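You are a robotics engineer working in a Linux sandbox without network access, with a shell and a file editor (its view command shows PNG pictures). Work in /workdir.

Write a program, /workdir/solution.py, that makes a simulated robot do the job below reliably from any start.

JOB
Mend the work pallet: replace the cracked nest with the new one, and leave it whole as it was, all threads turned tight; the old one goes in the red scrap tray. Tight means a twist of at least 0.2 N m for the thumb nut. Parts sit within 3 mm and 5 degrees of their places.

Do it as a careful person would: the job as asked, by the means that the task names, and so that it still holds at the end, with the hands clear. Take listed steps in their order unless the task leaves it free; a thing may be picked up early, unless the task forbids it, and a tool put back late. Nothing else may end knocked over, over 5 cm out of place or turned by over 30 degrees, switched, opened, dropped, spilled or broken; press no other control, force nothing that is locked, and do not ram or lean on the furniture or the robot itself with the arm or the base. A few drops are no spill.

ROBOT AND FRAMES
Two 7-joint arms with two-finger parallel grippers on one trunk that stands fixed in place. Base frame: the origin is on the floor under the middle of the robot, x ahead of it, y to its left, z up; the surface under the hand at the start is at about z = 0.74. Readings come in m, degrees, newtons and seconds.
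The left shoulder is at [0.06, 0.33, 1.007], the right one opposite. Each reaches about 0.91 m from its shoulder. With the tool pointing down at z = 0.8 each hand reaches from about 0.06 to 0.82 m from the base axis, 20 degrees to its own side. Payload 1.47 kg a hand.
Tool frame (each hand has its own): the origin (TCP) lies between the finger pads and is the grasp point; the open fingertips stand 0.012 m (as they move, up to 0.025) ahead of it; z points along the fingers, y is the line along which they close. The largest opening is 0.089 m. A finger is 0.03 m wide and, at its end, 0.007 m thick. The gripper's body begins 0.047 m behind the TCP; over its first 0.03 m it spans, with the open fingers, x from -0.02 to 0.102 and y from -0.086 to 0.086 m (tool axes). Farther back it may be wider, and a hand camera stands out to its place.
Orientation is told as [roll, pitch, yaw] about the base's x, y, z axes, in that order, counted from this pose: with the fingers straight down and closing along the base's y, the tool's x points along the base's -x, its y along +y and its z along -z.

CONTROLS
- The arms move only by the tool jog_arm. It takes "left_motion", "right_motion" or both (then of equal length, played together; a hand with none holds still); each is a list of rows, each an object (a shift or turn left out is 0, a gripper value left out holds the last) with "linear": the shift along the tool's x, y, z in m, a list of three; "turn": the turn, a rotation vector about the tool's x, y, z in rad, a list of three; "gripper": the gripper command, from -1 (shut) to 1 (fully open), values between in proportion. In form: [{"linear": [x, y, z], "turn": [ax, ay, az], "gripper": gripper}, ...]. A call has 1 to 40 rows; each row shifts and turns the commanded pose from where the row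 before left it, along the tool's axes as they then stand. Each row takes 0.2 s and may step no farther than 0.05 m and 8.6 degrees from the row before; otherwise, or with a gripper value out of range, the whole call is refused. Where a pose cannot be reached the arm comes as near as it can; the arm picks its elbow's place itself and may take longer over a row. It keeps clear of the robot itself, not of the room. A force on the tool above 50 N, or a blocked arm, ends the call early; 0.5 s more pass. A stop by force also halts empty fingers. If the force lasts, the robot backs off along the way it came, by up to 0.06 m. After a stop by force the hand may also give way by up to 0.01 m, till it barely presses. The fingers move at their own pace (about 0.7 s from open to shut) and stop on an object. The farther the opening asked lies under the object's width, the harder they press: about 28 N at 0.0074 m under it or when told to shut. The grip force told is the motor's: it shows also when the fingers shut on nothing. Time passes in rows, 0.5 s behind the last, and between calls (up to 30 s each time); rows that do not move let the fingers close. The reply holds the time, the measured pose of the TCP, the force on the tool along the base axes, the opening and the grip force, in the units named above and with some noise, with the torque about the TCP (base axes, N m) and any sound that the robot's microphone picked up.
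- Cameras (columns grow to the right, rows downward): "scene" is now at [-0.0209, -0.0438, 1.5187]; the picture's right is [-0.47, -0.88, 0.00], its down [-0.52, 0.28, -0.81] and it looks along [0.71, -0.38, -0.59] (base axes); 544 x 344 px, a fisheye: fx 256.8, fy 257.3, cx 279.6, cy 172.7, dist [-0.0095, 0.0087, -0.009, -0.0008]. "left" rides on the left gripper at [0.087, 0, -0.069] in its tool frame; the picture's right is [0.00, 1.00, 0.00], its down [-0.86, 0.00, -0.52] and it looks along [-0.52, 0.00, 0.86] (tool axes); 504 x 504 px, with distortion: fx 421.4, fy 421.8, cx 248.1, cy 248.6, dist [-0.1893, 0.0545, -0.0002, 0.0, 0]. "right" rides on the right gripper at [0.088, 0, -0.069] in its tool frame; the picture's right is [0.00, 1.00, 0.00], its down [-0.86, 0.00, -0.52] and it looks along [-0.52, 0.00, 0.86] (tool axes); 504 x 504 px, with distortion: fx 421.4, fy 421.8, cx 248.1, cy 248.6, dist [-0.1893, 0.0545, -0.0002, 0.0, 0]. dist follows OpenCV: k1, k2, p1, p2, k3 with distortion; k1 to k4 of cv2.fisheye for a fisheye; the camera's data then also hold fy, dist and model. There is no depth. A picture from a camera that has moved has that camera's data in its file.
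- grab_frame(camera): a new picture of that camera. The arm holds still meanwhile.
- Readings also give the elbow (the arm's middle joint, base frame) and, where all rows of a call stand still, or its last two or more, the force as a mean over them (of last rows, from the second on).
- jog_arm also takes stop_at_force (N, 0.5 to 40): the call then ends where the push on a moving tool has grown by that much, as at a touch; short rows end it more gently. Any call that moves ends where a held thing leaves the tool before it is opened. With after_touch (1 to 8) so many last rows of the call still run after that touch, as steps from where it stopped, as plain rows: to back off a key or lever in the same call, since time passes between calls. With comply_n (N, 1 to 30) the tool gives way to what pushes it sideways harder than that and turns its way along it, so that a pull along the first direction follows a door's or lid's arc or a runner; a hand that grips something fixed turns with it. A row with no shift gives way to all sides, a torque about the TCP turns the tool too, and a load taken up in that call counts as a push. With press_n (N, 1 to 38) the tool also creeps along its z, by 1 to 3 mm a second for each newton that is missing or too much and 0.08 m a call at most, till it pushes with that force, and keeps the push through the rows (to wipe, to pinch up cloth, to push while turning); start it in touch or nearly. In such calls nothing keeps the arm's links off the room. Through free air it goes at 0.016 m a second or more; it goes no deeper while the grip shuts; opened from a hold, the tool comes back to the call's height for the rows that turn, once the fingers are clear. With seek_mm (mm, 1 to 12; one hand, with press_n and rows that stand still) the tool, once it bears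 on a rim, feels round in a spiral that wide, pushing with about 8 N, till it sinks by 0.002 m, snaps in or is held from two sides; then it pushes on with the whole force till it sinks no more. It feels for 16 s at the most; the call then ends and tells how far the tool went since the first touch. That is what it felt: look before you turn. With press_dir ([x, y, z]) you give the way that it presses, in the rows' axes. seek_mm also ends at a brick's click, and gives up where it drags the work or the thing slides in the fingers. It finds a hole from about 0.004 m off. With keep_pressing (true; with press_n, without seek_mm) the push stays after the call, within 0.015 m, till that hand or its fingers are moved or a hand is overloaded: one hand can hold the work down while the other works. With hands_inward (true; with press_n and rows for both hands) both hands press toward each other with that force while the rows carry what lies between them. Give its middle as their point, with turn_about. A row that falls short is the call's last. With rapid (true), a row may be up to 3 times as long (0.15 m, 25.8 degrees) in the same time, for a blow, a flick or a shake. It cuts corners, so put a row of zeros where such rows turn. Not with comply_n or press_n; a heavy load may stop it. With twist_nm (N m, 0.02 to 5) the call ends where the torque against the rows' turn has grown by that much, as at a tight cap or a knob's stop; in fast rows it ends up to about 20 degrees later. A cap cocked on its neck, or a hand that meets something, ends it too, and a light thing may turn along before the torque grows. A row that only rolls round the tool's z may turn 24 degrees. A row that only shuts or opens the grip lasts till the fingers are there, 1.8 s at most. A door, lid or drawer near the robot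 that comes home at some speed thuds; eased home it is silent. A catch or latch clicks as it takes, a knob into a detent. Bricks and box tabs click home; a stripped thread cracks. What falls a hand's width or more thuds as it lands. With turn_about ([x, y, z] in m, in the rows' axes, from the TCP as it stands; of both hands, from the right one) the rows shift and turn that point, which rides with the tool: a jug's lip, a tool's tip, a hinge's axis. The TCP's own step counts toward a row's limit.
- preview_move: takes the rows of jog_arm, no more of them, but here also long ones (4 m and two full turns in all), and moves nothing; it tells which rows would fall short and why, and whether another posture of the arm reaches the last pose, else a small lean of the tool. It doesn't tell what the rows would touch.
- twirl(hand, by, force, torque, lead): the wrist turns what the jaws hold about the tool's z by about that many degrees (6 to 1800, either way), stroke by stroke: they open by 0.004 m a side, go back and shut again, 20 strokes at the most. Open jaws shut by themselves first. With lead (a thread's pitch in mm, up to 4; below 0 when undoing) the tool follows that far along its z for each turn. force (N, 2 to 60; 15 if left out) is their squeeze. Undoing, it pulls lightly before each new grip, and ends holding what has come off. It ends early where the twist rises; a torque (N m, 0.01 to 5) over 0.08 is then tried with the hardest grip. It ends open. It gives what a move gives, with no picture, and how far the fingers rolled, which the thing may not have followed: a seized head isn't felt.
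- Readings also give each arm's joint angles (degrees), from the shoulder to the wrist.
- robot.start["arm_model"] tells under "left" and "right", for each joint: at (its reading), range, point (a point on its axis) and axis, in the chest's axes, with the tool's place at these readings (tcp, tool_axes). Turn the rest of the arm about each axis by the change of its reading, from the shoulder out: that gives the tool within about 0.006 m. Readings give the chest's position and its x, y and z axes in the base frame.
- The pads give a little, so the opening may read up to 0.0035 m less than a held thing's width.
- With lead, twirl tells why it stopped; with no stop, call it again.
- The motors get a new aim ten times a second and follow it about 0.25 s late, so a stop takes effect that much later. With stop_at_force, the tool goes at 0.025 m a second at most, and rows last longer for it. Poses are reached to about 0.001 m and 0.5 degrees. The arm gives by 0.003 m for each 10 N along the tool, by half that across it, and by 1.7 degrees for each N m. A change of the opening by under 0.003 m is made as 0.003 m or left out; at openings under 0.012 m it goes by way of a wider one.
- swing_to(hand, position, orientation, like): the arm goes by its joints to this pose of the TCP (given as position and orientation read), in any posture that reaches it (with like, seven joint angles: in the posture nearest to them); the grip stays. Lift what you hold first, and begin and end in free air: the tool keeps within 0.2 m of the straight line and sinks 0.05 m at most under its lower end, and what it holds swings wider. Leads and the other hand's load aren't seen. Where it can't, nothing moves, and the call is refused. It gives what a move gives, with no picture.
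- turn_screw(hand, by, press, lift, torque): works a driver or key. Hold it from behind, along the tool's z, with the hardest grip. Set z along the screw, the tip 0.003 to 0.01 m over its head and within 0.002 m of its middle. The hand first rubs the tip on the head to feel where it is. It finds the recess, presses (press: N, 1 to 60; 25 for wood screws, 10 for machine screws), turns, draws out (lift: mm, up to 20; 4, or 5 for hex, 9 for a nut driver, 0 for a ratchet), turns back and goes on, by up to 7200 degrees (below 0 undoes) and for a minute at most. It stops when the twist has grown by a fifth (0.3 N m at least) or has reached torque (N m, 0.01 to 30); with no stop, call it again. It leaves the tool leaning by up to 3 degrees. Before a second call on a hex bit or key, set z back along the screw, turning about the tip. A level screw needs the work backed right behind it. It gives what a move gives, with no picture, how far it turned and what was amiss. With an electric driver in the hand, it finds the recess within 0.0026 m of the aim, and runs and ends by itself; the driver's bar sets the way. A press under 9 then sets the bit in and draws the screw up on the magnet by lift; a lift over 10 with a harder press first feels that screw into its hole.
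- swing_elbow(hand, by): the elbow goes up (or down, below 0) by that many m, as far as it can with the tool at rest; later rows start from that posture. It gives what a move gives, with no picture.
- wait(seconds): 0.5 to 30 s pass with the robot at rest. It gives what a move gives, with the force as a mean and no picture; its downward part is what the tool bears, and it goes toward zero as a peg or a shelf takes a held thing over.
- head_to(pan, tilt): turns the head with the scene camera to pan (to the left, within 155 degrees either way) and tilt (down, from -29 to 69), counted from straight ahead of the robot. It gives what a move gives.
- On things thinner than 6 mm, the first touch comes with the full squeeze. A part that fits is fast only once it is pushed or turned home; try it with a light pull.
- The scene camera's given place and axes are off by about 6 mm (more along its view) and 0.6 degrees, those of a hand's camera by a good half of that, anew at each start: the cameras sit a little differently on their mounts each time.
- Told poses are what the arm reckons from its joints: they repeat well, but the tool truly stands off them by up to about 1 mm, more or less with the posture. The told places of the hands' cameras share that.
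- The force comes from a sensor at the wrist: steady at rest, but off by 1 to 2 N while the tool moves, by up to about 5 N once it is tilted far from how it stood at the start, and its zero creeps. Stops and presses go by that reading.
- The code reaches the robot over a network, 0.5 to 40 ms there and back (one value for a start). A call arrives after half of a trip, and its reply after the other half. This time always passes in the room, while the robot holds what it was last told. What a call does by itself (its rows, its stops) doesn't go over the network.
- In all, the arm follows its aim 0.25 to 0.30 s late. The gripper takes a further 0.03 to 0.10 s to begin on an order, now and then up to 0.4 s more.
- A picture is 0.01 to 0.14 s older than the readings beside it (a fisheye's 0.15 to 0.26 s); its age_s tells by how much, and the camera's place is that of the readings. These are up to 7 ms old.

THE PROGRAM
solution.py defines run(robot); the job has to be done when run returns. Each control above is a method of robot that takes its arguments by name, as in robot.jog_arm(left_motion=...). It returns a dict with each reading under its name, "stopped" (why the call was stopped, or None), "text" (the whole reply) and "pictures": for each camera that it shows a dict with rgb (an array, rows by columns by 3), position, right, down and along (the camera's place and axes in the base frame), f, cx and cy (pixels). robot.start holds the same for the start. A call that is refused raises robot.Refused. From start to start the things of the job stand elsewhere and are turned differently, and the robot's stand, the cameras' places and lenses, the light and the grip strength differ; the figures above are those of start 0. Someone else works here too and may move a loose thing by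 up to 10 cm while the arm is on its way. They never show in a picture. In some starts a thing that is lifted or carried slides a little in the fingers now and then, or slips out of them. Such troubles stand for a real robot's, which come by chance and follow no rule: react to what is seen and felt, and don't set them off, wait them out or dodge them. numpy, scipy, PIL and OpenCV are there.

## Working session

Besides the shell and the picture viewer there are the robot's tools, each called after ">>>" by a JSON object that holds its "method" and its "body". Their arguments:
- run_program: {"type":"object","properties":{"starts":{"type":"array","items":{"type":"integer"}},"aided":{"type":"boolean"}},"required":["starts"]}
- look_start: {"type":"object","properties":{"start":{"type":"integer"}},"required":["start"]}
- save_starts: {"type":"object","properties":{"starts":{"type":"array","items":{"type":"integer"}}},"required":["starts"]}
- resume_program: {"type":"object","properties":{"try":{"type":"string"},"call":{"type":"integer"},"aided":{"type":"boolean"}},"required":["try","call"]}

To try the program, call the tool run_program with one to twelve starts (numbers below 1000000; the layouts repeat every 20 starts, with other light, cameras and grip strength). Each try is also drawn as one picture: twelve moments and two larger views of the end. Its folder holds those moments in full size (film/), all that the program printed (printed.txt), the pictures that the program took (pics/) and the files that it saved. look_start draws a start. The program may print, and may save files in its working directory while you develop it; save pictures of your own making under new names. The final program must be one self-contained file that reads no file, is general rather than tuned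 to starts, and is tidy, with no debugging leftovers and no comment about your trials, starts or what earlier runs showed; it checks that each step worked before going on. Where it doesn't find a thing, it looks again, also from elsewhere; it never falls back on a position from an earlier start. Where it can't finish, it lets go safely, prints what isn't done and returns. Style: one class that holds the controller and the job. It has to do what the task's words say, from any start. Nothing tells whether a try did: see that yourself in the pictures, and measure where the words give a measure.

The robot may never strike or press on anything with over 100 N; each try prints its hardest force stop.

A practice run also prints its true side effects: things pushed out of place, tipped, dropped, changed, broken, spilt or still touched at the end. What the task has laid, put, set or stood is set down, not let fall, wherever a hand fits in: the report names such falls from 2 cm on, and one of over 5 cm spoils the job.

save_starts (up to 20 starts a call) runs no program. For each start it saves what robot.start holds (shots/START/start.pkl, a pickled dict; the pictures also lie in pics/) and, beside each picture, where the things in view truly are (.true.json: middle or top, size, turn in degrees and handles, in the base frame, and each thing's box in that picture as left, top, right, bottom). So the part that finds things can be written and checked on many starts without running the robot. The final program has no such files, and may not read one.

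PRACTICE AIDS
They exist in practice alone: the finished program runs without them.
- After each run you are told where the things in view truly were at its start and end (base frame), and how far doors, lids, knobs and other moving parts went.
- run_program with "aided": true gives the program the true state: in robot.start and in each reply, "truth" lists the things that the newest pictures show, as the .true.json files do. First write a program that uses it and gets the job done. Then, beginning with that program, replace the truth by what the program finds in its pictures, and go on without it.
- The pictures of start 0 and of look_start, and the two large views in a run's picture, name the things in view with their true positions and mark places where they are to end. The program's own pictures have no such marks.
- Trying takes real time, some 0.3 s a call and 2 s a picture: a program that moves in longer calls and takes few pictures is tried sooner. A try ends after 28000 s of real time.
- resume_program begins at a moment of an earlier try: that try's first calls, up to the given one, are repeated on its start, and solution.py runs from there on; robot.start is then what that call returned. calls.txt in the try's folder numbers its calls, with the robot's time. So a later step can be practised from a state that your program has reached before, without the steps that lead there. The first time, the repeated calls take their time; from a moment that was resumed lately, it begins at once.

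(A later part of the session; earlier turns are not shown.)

```bash
cd /workdir/dev; cat p2_fit.py
```

```text
    # ------------------------------------------------- cameras and model fitting

    def told_pose(self, picture):
        axes = np.array([picture["right"], picture["down"], picture["along"]], float).T
        return self.pose(picture["position"], Rotation.from_matrix(axes).as_matrix())

    def snap(self, camera=None):
        """A new picture with its camera's data, its colour masks and the fingers in it."""
        camera = camera or self.hand
        picture = self.robot.grab_frame(camera=camera)["pictures"][camera]
        view = dict(picture, camera=camera, told=self.told_pose(picture), fingers=[])
        view["tool"] = self.tool()
        if camera in SIDES:
            view["tool"] = view["told"] @ np.linalg.inv(self.mount[camera])
            view["fingers"] = [(self.finger_solids(self.width), view["tool"])]
        smooth = cv2.GaussianBlur(np.asarray(picture["rgb"], np.float32), (0, 0), 0.6)
        view["smooth"] = smooth
        view["grain"] = 0.5 + 2 * float(np.median(np.abs(np.diff(smooth, axis=1))))
        rgb = cv2.GaussianBlur(smooth, (0, 0), 0.6) + 4
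        light = rgb.mean(2)
        plain = (light >= np.median(light)) & (np.ptp(rgb, axis=2) < 0.3 * rgb.max(2))
        white = np.median(rgb[plain], 0) if plain.any() else np.full(3, light.max())
        red, green, blue = np.moveaxis(np.log(rgb / white), 2, 0)
        warm, yellow = red - green, green - blue
        view["light"] = light / white.mean()
        lit = view["light"] > 0.12
        brass = lit & (yellow > 0.45) & (warm < 0.6)
        view["colour"] = {
            NEW_NEST: lit & (warm + yellow < -0.35) & (yellow < -0.12),
            OLD_NEST: lit & (np.abs(yellow - 0.28) < 0.16) & (np.abs(warm - 0.2) < 0.17),
            TRAY: lit & (warm > 0.38) & (yellow < 0.2),
            PALLET: view["light"] < 0.6, NUTS[0]: brass, NUTS[1]: brass}
        return view

    def eye(self, view):
        return view["told"] @ self.mount_error[view["camera"]]

    def project(self, view, points, eye=None):
        seen = self.local(self.eye(view) if eye is None else eye, points)
        depth = np.maximum(seen[..., 2], 1e-4)
        x, y, k = seen[..., 0] / depth, seen[..., 1] / depth, view["dist"]
        r2 = x * x + y * y
        if view["model"] == "fisheye":
            angle = np.arctan(np.sqrt(r2))
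            gain = angle * np.polyval([*k[::-1], 1], angle ** 2) / np.sqrt(r2 + 1e-12)
            u, v = x * gain, y * gain
        else:
            r2 = np.minimum(r2, 1.5)
            gain = np.polyval([k[4], k[1], k[0], 1], r2)
            u = x * gain + 2 * k[2] * x * y + k[3] * (r2 + 2 * x * x)
            v = y * gain + 2 * k[3] * x * y + k[2] * (r2 + 2 * y * y)
        return np.stack([u * view["f"] + view["cx"], v * view["fy"] + view["cy"]], -1)

    def on_plane(self, view, pixels, height):
        """Where the rays through the pixels meet a level plane."""
        matrix = np.array([[view["f"], 0, view["cx"]], [0, view["fy"], view["cy"]], [0, 0, 1]])
        lens = cv2.fisheye if view["model"] == "fisheye" else cv2
        flat = lens.undistortPoints(np.array(pixels, float).reshape(-1, 1, 2), matrix,
                                    np.array(view["dist"], float)).reshape(-1, 2)
        eye = self.eye(view)
        rays = np.c_[flat, np.ones(len(flat))] @ eye[:3, :3].T
        return eye[:3, 3] + rays * (height - eye[2, 3]) / np.minimum(rays[:, 2:], -1e-3)

    def silhouette(self, view, bodies):
        mask = np.zeros(view["rgb"].shape[:2], np.uint8)
        for solids, pose in bodies:
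            for solid in solids:
                pixels = self.project(view, self.apply(pose, self.corners(solid)))
                hull = cv2.convexHull(np.round(np.clip(pixels, -3e3, 3e3) * 8).astype(np.int32))
                cv2.fillConvexPoly(mask, hull, 1, shift=3)
        return mask > 0

    @staticmethod
    def sample(image, pixels):
        grid = np.ascontiguousarray(pixels, np.float32)
        flat = grid.ndim == 2
        values = cv2.remap(np.asarray(image, np.float32), grid[None] if flat else grid, None,
                           cv2.INTER_LINEAR, borderMode=cv2.BORDER_REPLICATE)
        return values[0] if flat else values

    @staticmethod
    def inside(view, pixels, margin=3):
        size = np.array(view["rgb"].shape[1::-1])
        return ((pixels > margin) & (pixels < size - 1 - margin)).all(-1)

    def visible_edges(self, view, name, pose, blockers):
        """A part's edge points that the view shows: local points, pixels, normals, outline flags."""
        shape, eye = self.shapes[name], self.eye(view)[:3, 3]
        points, tangents, drawn = shape["points"], shape["tangents"], shape["drawn"]
        for drum, centre, half in shape["solids"]:
            if drum:
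                toward = self.local(pose, eye) - centre
                spread = np.arccos(min(1.0, half[0] / (np.hypot(*toward[:2]) + 1e-9)))
                limb = [centre + half * (np.cos(angle), np.sin(angle), z)
                        for angle in np.arctan2(toward[1], toward[0]) + np.array([spread, -spread])
                        for z in np.linspace(-0.8, 0.8, 5)]
                points = np.vstack([points, limb])
                tangents = np.vstack([tangents, [UP] * len(limb)])
                drawn = np.r_[drawn, np.zeros(len(limb), bool)]
        world = self.apply(pose, points)
        pixels = self.project(view, world)
        along = self.project(view, self.apply(pose, points + tangents * 1e-4)) - pixels
        normals = along[:, ::-1] * (1, -1) / (np.linalg.norm(along, axis=1, keepdims=True) + 1e-12)
        body = (shape["solids"], pose)
        keep = self.inside(view, pixels) & ~self.hidden(eye, world, [body, *blockers, *view["fingers"]])
        mask = self.silhouette(view, [body])
        ahead, behind = (self.sample(mask, pixels + side * normals) > 0.5 for side in (1.8, -1.8))
        normals[ahead & ~behind] *= -1
        outline = ahead != behind
        deep = self.sample(cv2.erode(mask.astype(np.uint8), np.ones((7, 7))), pixels) > 0.5
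        keep &= outline | (deep & (drawn | (name != PALLET)))
        return points[keep], pixels[keep], normals[keep], outline[keep]

    def match_edges(self, view, name, pose, blockers, reach):
        """For each visible edge point the nearest strong picture edge within reach pixels."""
        points, pixels, normals, outline = self.visible_edges(view, name, pose, blockers)
        if not len(points):
            return points, pixels, normals, np.zeros(0)
        offsets = np.arange(-reach - 1.5, reach + 1.6, 0.5)
        lines = pixels[:, None] + offsets[None, :, None] * normals[:, None]
        sideways = (normals[:, ::-1] * (1, -1))[:, None]
        profile = np.mean([self.sample(view["smooth"], lines + side * sideways)
                           for side in (-1.5, 0, 1.5)], 0)
        change = profile[:, 2:] - profile[:, :-2]
        slope = np.sqrt((change ** 2).mean(2))
        if name == PALLET:
            slope[outline[:, None] & (change.sum(2) < 0)] = 0
        left, middle, right = slope[:, :-2], slope[:, 1:-1], slope[:, 2:]
        offsets = offsets[2:-2]
        merit = middle * (middle >= left) * (middle > right) * np.exp(-(offsets / reach) ** 2)
        rows, best = np.arange(len(points)), merit.argmax(1)
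        a, b, c = left[rows, best], middle[rows, best], right[rows, best]
        shift = offsets[best] + 0.25 * np.clip((a - c) / np.minimum(a - 2 * b + c, -1e-6), -1, 1)
        weights = np.clip((b - view["grain"]) / 5, 0, 1) * (merit[rows, best] > 0)
        weights[points[:, 2] < MM] *= 0.3       # contact shadows blur the foot
        return points, pixels + shift[:, None] * normals, normals, weights

    def fit(self, views, name, pose, freedom, blockers=(), axes=None, reaches=(10, 6, 3, 2),
            calibrate=False):
        """Lay a part's drawing on the edges in the views; gives its pose and the share that match.

        freedom is the expected spread of the pose (three m, three rad) about the frame `axes`.
        With calibrate, the error of the camera's mount is solved for as well.
        """
        axes = self.pose(pose[:3, 3]) if axes is None else axes
        camera = views[0]["camera"]
        mount = self.mount_error[camera]
        spread = np.r_[freedom, np.array([5 * MM] * 3 + [0.008] * 3) * calibrate]
        free = np.flatnonzero(spread)
        values = np.zeros(len(free))

        def unpack(scaled):
            step = np.zeros(12)
            step[free] = scaled * spread[free]
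            return self.nudged(pose, step[:6], axes), self.nudged(mount, step[6:], mount)

        def misses(scaled, matches):
            body, error = unpack(scaled)
            return np.concatenate([
                ((self.project(view, self.apply(body, points), view["told"] @ error) - found)
                 * normals).sum(1) for view, (points, found, normals, _) in zip(views, matches)])

        for reach in reaches:
            matches = [self.match_edges(view, name, unpack(values)[0], blockers, reach)
                       for view in views]
            trust = np.concatenate([match[3] for match in matches])
            if len(trust) < 20:
                return pose, 0.0
            base = misses(values, matches)
            jacobian = np.stack([(misses(values + 1e-3 * unit, matches) - base) / 1e-3
                                 for unit in np.eye(len(free))], 1)
            step, miss = np.zeros(len(free)), base
            for scale in np.geomspace(reach, reach / 5, 8):
                weighted = jacobian.T * trust / (1 + (miss / scale) ** 2)
                step = -np.linalg.solve(weighted @ jacobian + np.eye(len(free)),
                                        weighted @ base + values)
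                miss = base + jacobian @ step
            values = values + step
            self.mount_error[camera] = unpack(values)[1]
        normals = np.vstack([match[2] for match in matches])
        return unpack(values)[0], self.support((np.abs(miss) < 1.3) & (trust > 0), normals)

    @staticmethod
    def support(matched, normals):
        """The share of matched edge points, marked down where one direction has few of them."""
        angles = np.arctan2(normals[:, 1], normals[:, 0])
        main = np.angle(np.exp(2j * angles[matched]).sum()) / 2
        across = np.abs(np.sin(angles - main)) > 0.7
        return float(np.sqrt(matched.mean() * matched[across].sum() / max(across.sum(), 10)))
```

```bash
cd /workdir/dev; cat p3_find.py
```

```text
    # ----------------------------------------------------------- finding things

    def seat(self, name, lift=0.0):
        return self.pose((SEATS[name][0] * MM, 0, SEATS[name][1] * MM + lift))

    def place(self, name):
        if name == self.held:
            return self.tool() @ self.in_hand
        if name in self.mounted:
            return self.loose[PALLET] @ self.mounted[name]
        return self.loose[name]

    def middle(self, name, pose=None):
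        pose = self.place(name) if pose is None else pose
        return self.apply(pose, UP * self.shapes[name]["height"] / 2)

    def others(self, name, pose=None):
        """All other parts as bodies; with a pose for the pallet, its parts ride along."""
        pallet = pose if name == PALLET and pose is not None else self.loose.get(PALLET)
        return [(TRAY_WALLS if other == TRAY else self.shapes[other]["solids"],
                 pallet @ self.mounted[other] if other in self.mounted else self.place(other))
                for other in (*self.loose, *self.mounted, self.held) if other not in (name, None)]

    def top_view(self, view, image, centre, half, step):
        """The image laid on the level plane through centre: cell places, values, visibility."""
        ticks = np.arange(-half, half + step / 2, step)
        x, y = np.meshgrid(ticks, ticks)
        grid = np.stack([x, y, 0 * x], -1) + centre
        pixels = self.project(view, grid)
        covered = self.sample(self.silhouette(view, view["fingers"]), pixels) > 0
        return grid, self.sample(image, pixels), self.inside(view, pixels) & ~covered

    def pattern_guesses(self, view, name, foot):
        """Likely poses of the pallet (dark strips, light round them) or of the frame (edges)."""
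        overview = view["camera"] == "scene"
        step, half = (4 * MM, 0.6) if overview else (2 * MM, 0.3)
        top = foot + DRAWINGS[name]["boxes"][0][3] * MM
        centre = self.on_plane(view, (view["cx"], view["cy"]), top)[0]
        blurred = cv2.GaussianBlur(view["light"], (0, 0), 0.3 if overview else 1.0)
        grid, light, seen = self.top_view(view, blurred, centre, half, step)
        if name == PALLET:
            layers = [np.clip((0.55 - light) * 6, -1, 1) * seen]
        else:
            slope = np.gradient(np.log(light + 0.05), axis=1) \
                + 1j * np.gradient(np.log(light + 0.05), axis=0)
            grain = slope ** 2 / (np.abs(slope) ** 2 + 0.025 ** 2) * seen
            layers = [grain.real, grain.imag]
        ticks = np.arange(-round(0.1 / step), round(0.1 / step) + 1) * step / MM
        x, y = np.meshgrid(ticks, ticks)
        turns, scores = np.arange(0, 180, 4), []
        for turn in np.radians(turns):
            u = np.abs(x * np.cos(turn) + y * np.sin(turn))
            v = np.abs(y * np.cos(turn) - x * np.sin(turn))
            scores.append(sum(cv2.filter2D(np.float32(layer), -1, np.float32(kernel),
                                           borderType=cv2.BORDER_CONSTANT)
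                              for layer, kernel in zip(layers, self.pattern(name, u, v, turn))))
        best, which = np.max(scores, 0), np.argmax(scores, 0)
        peaks = np.argwhere((best == ndimage.maximum_filter(best, 9)) & (best > 0.2))
        peaks = sorted(map(tuple, peaks), key=lambda cell: -best[cell])[:4]
        return [self.pose((*grid[cell][:2], foot), self.spin(turns[which[cell]])) for cell in peaks]

    @staticmethod
    def pattern(name, u, v, turn):
        """The kernels for pattern_guesses; u and v are mm from the part's middle."""
        length, width = DRAWINGS[name]["boxes"][0][:2]
        if name == PALLET:
            beyond = np.maximum(u - length, v - width)
            strips, rim = (beyond < 0) & (v > width - 20), (beyond > 2) & (beyond < 16)
            return [strips / strips.sum() / 2 - rim / rim.sum() / 2]
        lines = 0
        for a, b in ((length, width), DRAWINGS[name]["rects"][0][:2]):
            lines = lines + np.exp(-((u - a) / 2) ** 2) * (v < b) \
                - np.exp(-((v - b) / 2) ** 2) * (u < a) * b / a
        lines = lines / np.abs(lines).sum()
        return [lines * np.cos(2 * turn), lines * np.sin(2 * turn)]

    def patches(self, view, name):
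        """The mask of a part's colour, without the fingers and without a nut's twin."""
        mask = view["colour"][name] & ~self.silhouette(view, view["fingers"])
        for twin in set(NUTS) - {name} if name in NUTS else ():
            drawn = self.silhouette(view, [(self.shapes[twin]["solids"], self.place(twin))])
            mask &= ~ndimage.binary_dilation(drawn, iterations=3)
        return ndimage.binary_opening(ndimage.binary_fill_holes(ndimage.binary_closing(mask)))

    def blob_guesses(self, view, name, foot):
        """Likely poses of a coloured part: those whose outline covers a patch of its colour."""
        shape = self.shapes[name]
        covered = self.silhouette(view, view["fingers"])
        labels, _ = ndimage.label(self.patches(view, name))
        rated = []
        for label in 1 + np.argsort(-np.bincount(labels.ravel())[1:])[:12]:
            blob = labels == label
            level = foot + shape["height"] / 2
            centre = self.on_plane(view, np.argwhere(blob).mean(0)[::-1], level)[0]
            for turn in [0] if name in NUTS else range(0, 180, 10):
                pose = self.pose((*centre[:2], foot), self.spin(turn))
                drawn = self.silhouette(view, [(shape["solids"], pose)]) & ~covered
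                if not 0.25 * drawn.sum() < blob.sum() < 2.5 * drawn.sum():
                    break
                pose[:3, 3] += centre - self.on_plane(view, np.argwhere(drawn).mean(0)[::-1], level)[0]
                drawn = self.silhouette(view, [(shape["solids"], pose)]) & ~covered
                rated.append(((drawn & blob).sum() / (drawn | blob).sum(), pose))
        return [pose for overlap, pose in sorted(rated, key=lambda pair: -pair[0])[:4]
                if overlap > 0.3]

    def guesses(self, view, name):
        finder = self.pattern_guesses if name in (PALLET, FRAME) else self.blob_guesses
        return finder(view, name, self.table)

    def rate(self, view, name, guess, freedom=None, **options):
        """Fit a part near a guess; gives the pose and a rating from its edges and its colour."""
        if freedom is None:
            freedom = (0.01, 0.01, 0 if self.hand in self.felt_table else 0.005,
                       0, 0, 0 if name in NUTS else 0.2)
        options.setdefault("reaches", (18, 10, 6, 3, 2))
        pose, rating = self.fit([view], name, guess, freedom, self.others(name, guess), **options)
        if name in view["colour"]:
            rows, columns = np.nonzero(self.silhouette(view, [(self.shapes[name]["solids"], pose)]))
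            if len(rows) < 50:
                return pose, 0.0
            level = pose[2, 3] + self.shapes[name]["solids"][0][2][2] * 2 if name == PALLET \
                else self.middle(name, pose)[2] + 0.3 * self.shapes[name]["height"]
            rows, columns = rows[::7], columns[::7]
            points = self.on_plane(view, np.c_[columns, rows], level)
            bare = ~self.hidden(self.eye(view)[:3, 3], points,
                                self.others(name, pose) + view["fingers"])
            share = view["colour"][name][rows, columns][bare].sum() / max(bare.sum(), 1)
            rating = share if name == TRAY else rating * min(1.0, share / 0.6)
        return pose, rating

    def spot(self, view, name):
        """Find a part in a view, where it was or elsewhere, and note its place."""
        if name in self.mounted:
            if not self.spot(view, PALLET):
                return False
            freedom = (0.3 * MM, 0.3 * MM, 5 * MM, 0, 0, 0) if name in NUTS else None
            pose, rating = self.rate(view, name, self.place(name), freedom, reaches=(8, 5, 3, 2))
            if rating > 0.45:
                self.mounted[name] = np.linalg.inv(self.loose[PALLET]) @ pose
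            return rating > 0.45
        rated = [self.rate(view, name, self.loose[name])]
        if rated[0][1] < 0.75 or name == TRAY:
            elsewhere = [self.rate(view, name, guess) for guess in self.guesses(view, name)]
            rated += [pair for pair in elsewhere if name == PALLET or not self.overlaps(name, pair[0])]
        pose, rating = max(rated, key=lambda pair: pair[1])
        if rating > 0.55:
            self.loose[name] = pose
        return rating > 0.55

    def overlaps(self, name, pose):
        """Whether the part would stand inside another one."""
        points = self.apply(pose, self.shapes[name]["points"])
        return (self.gap_to(self.others(name), points) == 0).mean() > 0.15

    def look(self, target, distance, slack=35):
        """A picture of the target from that far, with the fingers pointing down."""
        tool = self.pose(rotation=self.attitude(self.wrist_yaw(target, slack)))
        tool[:3, 3] = target - self.apply(tool @ self.mount[self.hand], UP * distance)
        self.travel(tool)
        return self.snap()

    def in_reach(self, point):
        return 0.17 < self.stretch(self.hand, point) < 0.72

    def wide_views(self, name):
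        """Views of a part's last known place, of what the head camera shows like it, and round about."""
        last = np.r_[self.middle(name)[:2], self.table + 0.02]
        yield self.look(last, 0.38)
        self.rest()
        targets = [guess[:3, 3] + 0.02 * UP for guess in self.guesses(self.snap("scene"), name)]
        targets += [last + (x, y, 0) for x in (-0.12, 0.04) for y in (0, 0.2, -0.2)]
        for target in filter(self.in_reach, targets):
            yield self.look(target, 0.38)

    def locate(self, name):
        """Search for an upright part with the empty hand's camera till it is seen from close by."""
        def seen_close():
            for _ in range(3):
                target = self.middle(name)
                if not self.in_reach(target) or not self.spot(self.look(target, 0.24), name):
                    break
                if np.linalg.norm(self.middle(name) - target) < 0.03:
                    return True
            return False

        if not seen_close() and not any(self.spot(view, name) and seen_close()
                                        for view in self.wide_views(name)):
            raise RuntimeError(f"the {name} was not found")

    def outline_gauge(self, view, name):
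        """A coloured part's corners, and a measure of how far their outline lies from its patch's."""
        mask = self.patches(view, name)
        distance = ndimage.distance_transform_edt(mask) + ndimage.distance_transform_edt(~mask)

        def misses(pixels):
            outermost = (pixels @ COMPASS[:, ::2]).argmax(1)[..., None]
            return self.sample(distance, np.take_along_axis(pixels, outermost, 1))

        return np.vstack([self.corners(solid)[::3 if solid[0] else 1]
                          for solid in self.shapes[name]["solids"][:2]]), misses

    def edge_gauge(self, view, name):
        """Pairs of points along a part's top, and a measure of how far they lie from like edges."""
        level = cv2.GaussianBlur(np.log(view["light"] + 0.1), (0, 0), 0.8) * 500
        dx, dy = (cv2.Sobel(np.float32(level), -1, *order) for order in ((1, 0), (0, 1)))
        edges = cv2.Canny(np.int16(dx), np.int16(dy), 35, 90, L2gradient=True) > 0
        distance = np.array([ndimage.distance_transform_edt(
            ~edges | (np.abs(dx * x + dy * y) > 0.25 * np.hypot(dx, dy))) for x, y in COMPASS.T[:12]])

        def misses(pixels):
            here, ahead = np.split(pixels, 2, 1)
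            way = np.round(np.arctan2(*(ahead - here).T[::-1]).T * 12 / np.pi).astype(int) % 12
            cell = np.clip(np.round(here).astype(int), 0, np.array(edges.shape[::-1]) - 1)
            return distance[way, cell[..., 1], cell[..., 0]]

        shape = self.shapes[name]
        top = np.flatnonzero(np.isclose(shape["points"][:, 2], shape["height"]))[::5]
        return np.vstack([shape["points"][top], (shape["points"] + shape["tangents"] * MM)[top]]), misses

    def tumbled_guesses(self, views, name, centre):
        """Poses of any attitude near centre that explain the views, by a narrowing random search."""
        gauge = self.edge_gauge if name == FRAME else self.outline_gauge
        gauges = [(view, *gauge(view, name)) for view in views]
        middle, random = self.middle(name, np.eye(4)), np.random.default_rng(0)

        def misfit(turns, places, reach):
            return sum(np.minimum(misses(self.project(
                view, (points - middle) @ turns.transpose(0, 2, 1) + places[:, None])), reach).mean(1)
                for view, points, misses in gauges)

        count = 12000 if name == FRAME else 1500
        turns = Rotation.from_quat(random.normal(size=(count, 4))
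                                   * ((0.15, 0.15, 1, 1) if name == FRAME else 1)).as_matrix()
        places = centre + random.normal(size=(count, 3)) * (0.02, 0.02, 0.015)
        for spread in np.geomspace(0.008, 0.001, 8):
            reach = 2 + 2 * spread / MM
            cost = misfit(turns, places, reach)
            best = np.argsort(cost)[:int(count * spread / 0.04)]
            turns, places, cost = turns[best], places[best], cost[best]
            for _ in range(10):
                step = random.normal(size=(len(best), 6)) * spread * random.random((len(best), 1))
                tried = Rotation.from_rotvec(25 * step[:, 3:]).as_matrix() @ turns, places + step[:, :3]
                new_cost = misfit(*tried, reach)
                better = new_cost < cost
                turns[better], places[better], cost[better] = (item[better] for item in (*tried, new_cost))
        poses = []
        for index in np.argsort(cost):
            pose = self.pose(places[index] - turns[index] @ middle, turns[index])
            if not any(np.linalg.norm((pose - other)[:3, 3]) < 0.004 and pose[:, 2] @ other[:, 2] > 0.99
                       for other in poses):
                poses.append(pose)
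        return poses[:6]

    def fit_tumbled(self, views, name, centre):
        fits = [self.fit(views, name, guess, [4 * MM] * 3 + [0.1] * 3, self.others(name), reaches=(6, 4, 3, 2))
                for guess in self.tumbled_guesses(views, name, centre)]
        return max(fits, key=lambda pair: pair[1])

    def pin_down(self, name):
        """Find a part that may lie anyhow and on anything, by views from three sides."""
        def likely_places():
            yield self.place(name)
            for view in self.wide_views(name):
                yield from self.guesses(view, name)[:1]

        for place in likely_places():
            centre = np.r_[self.middle(name, place)[:2], self.table + 0.025]
            for _ in range(2 if self.in_reach(centre) else 0):
                views = [self.look(centre, 0.25, slack) for slack in (20, 80, 140)]
                pose, rating = self.fit_tumbled(views, name, centre)
                if rating < 0.55:
                    break
                if np.linalg.norm((self.middle(name, pose) - centre)[:2]) < 0.04:
                    return pose
                centre = self.middle(name, pose)
        raise RuntimeError(f"the {name} was not found")

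    def clearance(self, view, centre, half):
        """For cells of the table round centre, the distance to anything that isn't bare table."""
        step = 4 * MM
        blurred = cv2.GaussianBlur(view["light"], (0, 0), 0.5 if view["camera"] == "scene" else 2)
        grid, light, seen = self.top_view(view, blurred, np.r_[centre[:2], self.table], half, step)
        level = np.log(light + 0.05)
        detail = np.abs(ndimage.gaussian_filter(level, 0.7) - ndimage.gaussian_filter(level, 1.8))
        busy, _ = ndimage.label((detail > 0.025) | (light < 0.35) | ~seen, np.ones((3, 3)))
        busy = (busy > 0) & (np.bincount(busy.ravel())[busy] > 8)
        return grid, ndimage.distance_transform_edt(np.pad(~busy, 1))[1:-1, 1:-1] * step

    def map_table(self, view):
        """Note the bare stretch of table that the pallet stands on."""
        centre = self.middle(PALLET)
        grid, room = self.clearance(view, centre, 0.44)
        areas, _ = ndimage.label(room > 0.014)
        near = areas[(np.linalg.norm((grid - centre)[..., :2], axis=-1) < 0.12) & (areas > 0)]
        if not len(near):
            raise RuntimeError("no bare table is seen round the pallet")
        self.free_grid = grid
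        self.free_room = room * (areas == np.bincount(near).argmax())

    def free_spot(self, name):
        """The handiest place on the bare table with room for the part and the fingers."""
        grid = self.free_grid
        room = np.minimum(self.free_room, self.gap_to(self.others(name), grid)) - 0.04
        if name == FRAME:
            end = self.loose[PALLET][1::-1, 0] * 0.042 / (grid[0, 1, 0] - grid[0, 0, 0])
            room = np.min([ndimage.shift(room, side * end, order=0, cval=-1) for side in (-1, 0, 1)], 0)
        stretch = self.stretch(self.hand, grid)
        offset = grid - self.middle(PALLET)
        cost = np.linalg.norm(offset, axis=-1) + np.maximum(offset[..., 0], 0) + 0.2 * stretch \
            + 6 * np.maximum(0.025 - room, 0)
        cost[(room < 0) | (stretch < 0.28) | (stretch > 0.62)] = np.inf
        if not np.isfinite(cost).any():
            raise RuntimeError(f"there is no room on the table for the {name}")
        return np.r_[grid.reshape(-1, 3)[cost.argmin(), :2], self.table]

    def rule_out(self, spot):
        distance = np.linalg.norm((self.free_grid - spot)[..., :2], axis=-1)
        self.free_room = np.minimum(self.free_room, distance)
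```

```bash
cd /workdir/dev; cat p4_move.py
```

```text
    # ------------------------------------------------------------------- motion

    @property
    def width(self):
        return self.reading[f"{self.hand}_gripper_width"]

    @property
    def table(self):
        return self.felt_table.get(self.hand, TABLE_HEIGHT)

    def tool(self, hand=None):
        hand = hand or self.hand
        return self.pose(self.reading[f"{hand}_position"],
                         self.attitude(*self.reading[f"{hand}_orientation"][::-1]))

    def shoulder(self, hand):
        return np.array(self.robot.start["arm_model"][hand]["point"][0]) \
            @ np.array(self.reading["chest axes"]) + self.reading["chest position"]

    def stretch(self, hand, points):
        """The level distance from a shoulder."""
        return np.linalg.norm((points - self.shoulder(hand))[..., :2], axis=-1)

    def wrist_yaw(self, point, slack):
        """The yaw at a point that leaves the wrist so many degrees from the end of its range."""
        return self.heading(point - self.shoulder(self.hand)) + slack * SIDES[self.hand]

    def angles(self, tool):
        """Yaw, pitch and roll of a tool pose, with the yaw counted within the wrist's range."""
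        roll, pitch, yaw = Rotation.from_matrix(tool[:3, :3] @ FINGERS_DOWN).as_euler("xyz", degrees=True)
        return np.array([self.wrap(yaw, self.wrist_yaw(tool[:3, 3], 165), 360), pitch, roll])

    def work_yaw(self, turn=0.0):
        """The handier yaw at which the fingers close across the pallet, or turned by so much."""
        pallet = self.loose[PALLET]
        return self.wrap(self.heading(pallet[:, 0]) + turn, self.wrist_yaw(pallet[:3, 3], 120))

    def raised(self, pose, by):
        return self.pose(UP * by) @ pose

    @staticmethod
    def opening(width):
        return {"gripper": float(np.clip(2 * width / FULL_OPENING - 1, -1, 1))}

    @staticmethod
    def roll(degrees, pace=23.0):
        """Rows that turn the tool about its own axis, anticlockwise as seen from above."""
        count = int(np.ceil(abs(degrees) / pace))
        return [{"turn": [0.0, 0.0, float(-np.radians(degrees) / count)]} for _ in range(count)]

    def poses_between(self, start, end, step):
        shift, turn = end[:3, 3] - start[:3, 3], self.angles(end) - self.angles(start)
        count = int(np.ceil(max(1, np.linalg.norm(shift) / step, np.abs(turn).sum() / 8.3)))
        return [self.pose(start[:3, 3] + part * shift, self.attitude(*self.angles(start) + part * turn))
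                for part in np.linspace(0, 1, count + 1)]

    def rows_between(self, start, end, step):
        poses = self.poses_between(start, end, step)
        changes = [self.difference(before, after) for before, after in zip(poses, poses[1:])]
        return [{"linear": change[:3].tolist(), "turn": change[3:].tolist()} for change in changes]

    def jog(self, rows, **options):
        """Play rows with the working hand; tells whether they were stopped early."""
        stopped = None
        for first in range(0, len(rows), 40):
            reply = self.robot.jog_arm(**{f"{self.hand}_motion": rows[first:first + 40]}, **options)
            self.reading.update(reply)
            stopped = reply["stopped"]
            if stopped:
                break
        aim, tool = self.aim[self.hand], self.tool()
        for row in rows:
            aim = self.nudged(aim, np.r_[row.get("linear", [0] * 3), row.get("turn", [0] * 3)], aim)
        if stopped or "press_n" in options or not self.close(aim, tool, 4 * MM, 2.3):
            aim = tool @ self.pose(UP * ARM_GIVE * (0 if stopped else options.get("press_n", 0)))
        elif {} in rows[-2:] and np.linalg.norm(self.reading[f"{self.hand}_contact_force"]) < 3:
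            aim = self.nudged(aim, 0.4 * self.difference(aim, tool), aim)
        self.aim[self.hand] = aim
        if self.held and (self.width < 0.008 or "left the tool" in (stopped or "")):
            raise RuntimeError(f"the {self.let_go()} slipped out of the fingers")
        return bool(stopped)

    def let_go(self):
        """Open the fingers a little; gives the name of what they held."""
        name = self.held
        self.loose[name], self.held = self.place(name), None
        self.grip(self.width + SPARE_OPENING)
        return name

    def move(self, *path, step=0.04):
        """Go through free air along straight lines and come to rest."""
        rows = []
        for start, end in zip((self.aim[self.hand], *path), path):
            rows += self.rows_between(start, end, min(step, 0.016) if self.held else step)
        if self.jog(rows + [{}]) or not self.close(path[-1], self.tool(), 6 * MM, 3.5):
            raise RuntimeError(f"the {self.hand} hand did not get to {path[-1][:3, 3].round(3)}")

    def feel(self, target, force, step=0.003):
        """Go slowly toward a pose; tells whether something was touched."""
        return self.jog(self.rows_between(self.aim[self.hand], target, step), stop_at_force=force)

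    def grip(self, width):
        self.jog([self.opening(width)])

    def wrench(self):
        """The upward force and the twist about the vertical on the resting tool."""
        self.jog([{}, {"linear": [0.0, 0.0, 0.0]}])
        force = self.reading.get(f"{self.hand}_mean force", self.reading[f"{self.hand}_contact_force"])
        return force[2], self.reading[f"{self.hand}_moment"][2]

    def extents(self, bodies):
        """For each solid of the bodies its least and its most reach, round the compass and upward."""
        points = [self.apply(pose, self.corners(solid)) for solids, pose in bodies for solid in solids]
        reach = [np.c_[corners[:, :2] @ COMPASS, corners[:, 2]] for corners in points]
        return np.array([item.min(0) for item in reach]), np.array([item.max(0) for item in reach])

    def clear_of_parts(self, tool, within=1.0):
        """The tool's pose, raised till the hand and its load are above all parts that near."""
        load = [(self.shapes[self.held]["solids"], tool @ self.in_hand)] if self.held else []
        least = self.extents([(self.finger_solids(self.width) + HAND_BODY, tool), *load])[0]
        gaps = least[:, None] - self.extents(self.others(self.held))[1]
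        lowest = gaps[gaps[..., :-1].max(2) < within, -1].min(initial=least[:, -1].min() - self.table - 0.004)
        return self.raised(tool, max(0.0, 0.008 - lowest))

    def travel(self, target):
        """Go up, over the parts and down; a load is kept as low as its way allows."""
        front = self.loose[PALLET][0, 3]
        if self.hand in self.resting:
            self.resting.remove(self.hand)
            self.swing(np.array([front - 0.03, np.clip(target[1, 3], -0.3, 0.3), self.table + 0.2]))
        start = self.aim[self.hand]
        if np.linalg.norm((target - start)[:2, 3]) < 0.01 and np.allclose(
                target[:3, :3], start[:3, :3], atol=0.15):
            return self.move(target)
        if self.held:
            ends = [self.raised(pose, self.table - pose[2, 3]) for pose in (start, target)]
            way = [self.clear_of_parts(pose, 0.025) for pose in self.poses_between(*ends, 0.015)]
            way = [self.raised(way[0], max(0.0, start[2, 3] - way[0][2, 3])), *way[1:]]
        else:
            way = [self.clear_of_parts(start), self.clear_of_parts(target)]
            near, far = sorted(way, key=lambda pose: pose[0, 3])
            if far[0, 3] > max(near[0, 3], front) + 0.12:       # enter the far side from the front
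                way.insert(1, self.pose((near[0, 3] + 0.06, *far[1:3, 3]), near[:3, :3]))
        path = [start, *way, target]
        self.move(*[pose for before, pose in zip(path, path[1:]) if not np.allclose(before, pose)])

    def swing(self, position):
        """Go there by the joints, into the posture with the elbow upright."""
        self.reading.update(self.robot.swing_to(
            hand=self.hand, position=position.tolist(), orientation=[0, 0, self.wrist_yaw(position, 35)],
            like=[-SIDES[self.hand] * self.wrist_yaw(position, 0), 0, 0, 120, 0, 60, -145]))
        self.aim[self.hand] = self.tool()

    def rest(self):
        """Take the hand up and out to its own side, clear of the head camera's view."""
        if self.hand not in self.resting:
            start, aside = self.aim[self.hand], np.array([0.34, 0.42 * SIDES[self.hand], 1.05])
            up = self.raised(start, max(0.0, self.table + 0.16 - start[2, 3]))
            yaw = self.angles(start)[0] + self.wrist_yaw(aside, 0) - self.wrist_yaw(start[:3, 3], 0)
            self.jog(self.rows_between(start, up, 0.04)
                     + self.rows_between(up, self.pose(aside, self.attitude(yaw)), 0.04))
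            self.swing(aside)
            self.resting.add(self.hand)

    def use_hand_for(self, *names):
        """Work on with a hand that reaches all these parts."""
        points = np.array([self.middle(name) for name in names])
        need = {hand: self.stretch(hand, points).max() for hand in SIDES}
        if need[self.hand] > 0.66 and need[self.hand] > min(need.values()):
            self.rest()
            self.hand = min(need, key=need.get)
        for name in (PALLET, TRAY):
            self.loose[name][2, 3] = self.table
        if self.hand not in self.felt_table:
            self.calibrate()

    def calibrate(self):
        """Learn how the hand's camera sits, from views round the pallet and a touch of its top."""
        self.mount_error[self.hand] = np.eye(4)
        self.grip(0.07)
        self.locate(PALLET)
        pose, views, rating = self.loose[PALLET], [], 0.0
        pose[2, 3] = self.table
        flat = (0.01, 0.01, 0, 0, 0, 0.1)
        for slack, distance in ((15, 0.2), (65, 0.26), (115, 0.18), (165, 0.2)):
            views.append(self.look(self.middle(PALLET), distance, slack))
            pose, rating = self.fit(views, PALLET, pose, flat, self.others(PALLET, pose),
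                                    reaches=(24, 14, 8, 4, 2), calibrate=True)
        self.loose[PALLET] = pose
        if rating < 0.6 or self.rate(views[-1], PALLET, pose, reaches=(2,))[1] < 0.5:
            raise RuntimeError("the views of the pallet do not agree")
        touch = self.pose(self.apply(pose, UP * (25 * MM + self.tip(self.width))),
                          self.attitude(self.work_yaw()))
        self.travel(self.raised(touch, 0.04))
        if self.feel(self.raised(touch, 0.005), 5, 0.005) \
                or not self.feel(self.raised(touch, -0.008), 3, MM):
            raise RuntimeError("the pallet's top is not where it was seen")
        pose = self.raised(pose, self.tool()[2, 3] - touch[2, 3])
        self.felt_table[self.hand] = pose[2, 3]
        self.loose[PALLET] = self.fit(views, PALLET, pose, flat, self.others(PALLET, pose),
                                      reaches=(8, 4, 2, 2), calibrate=True)[0]
        self.move(self.raised(touch, 0.045))
```

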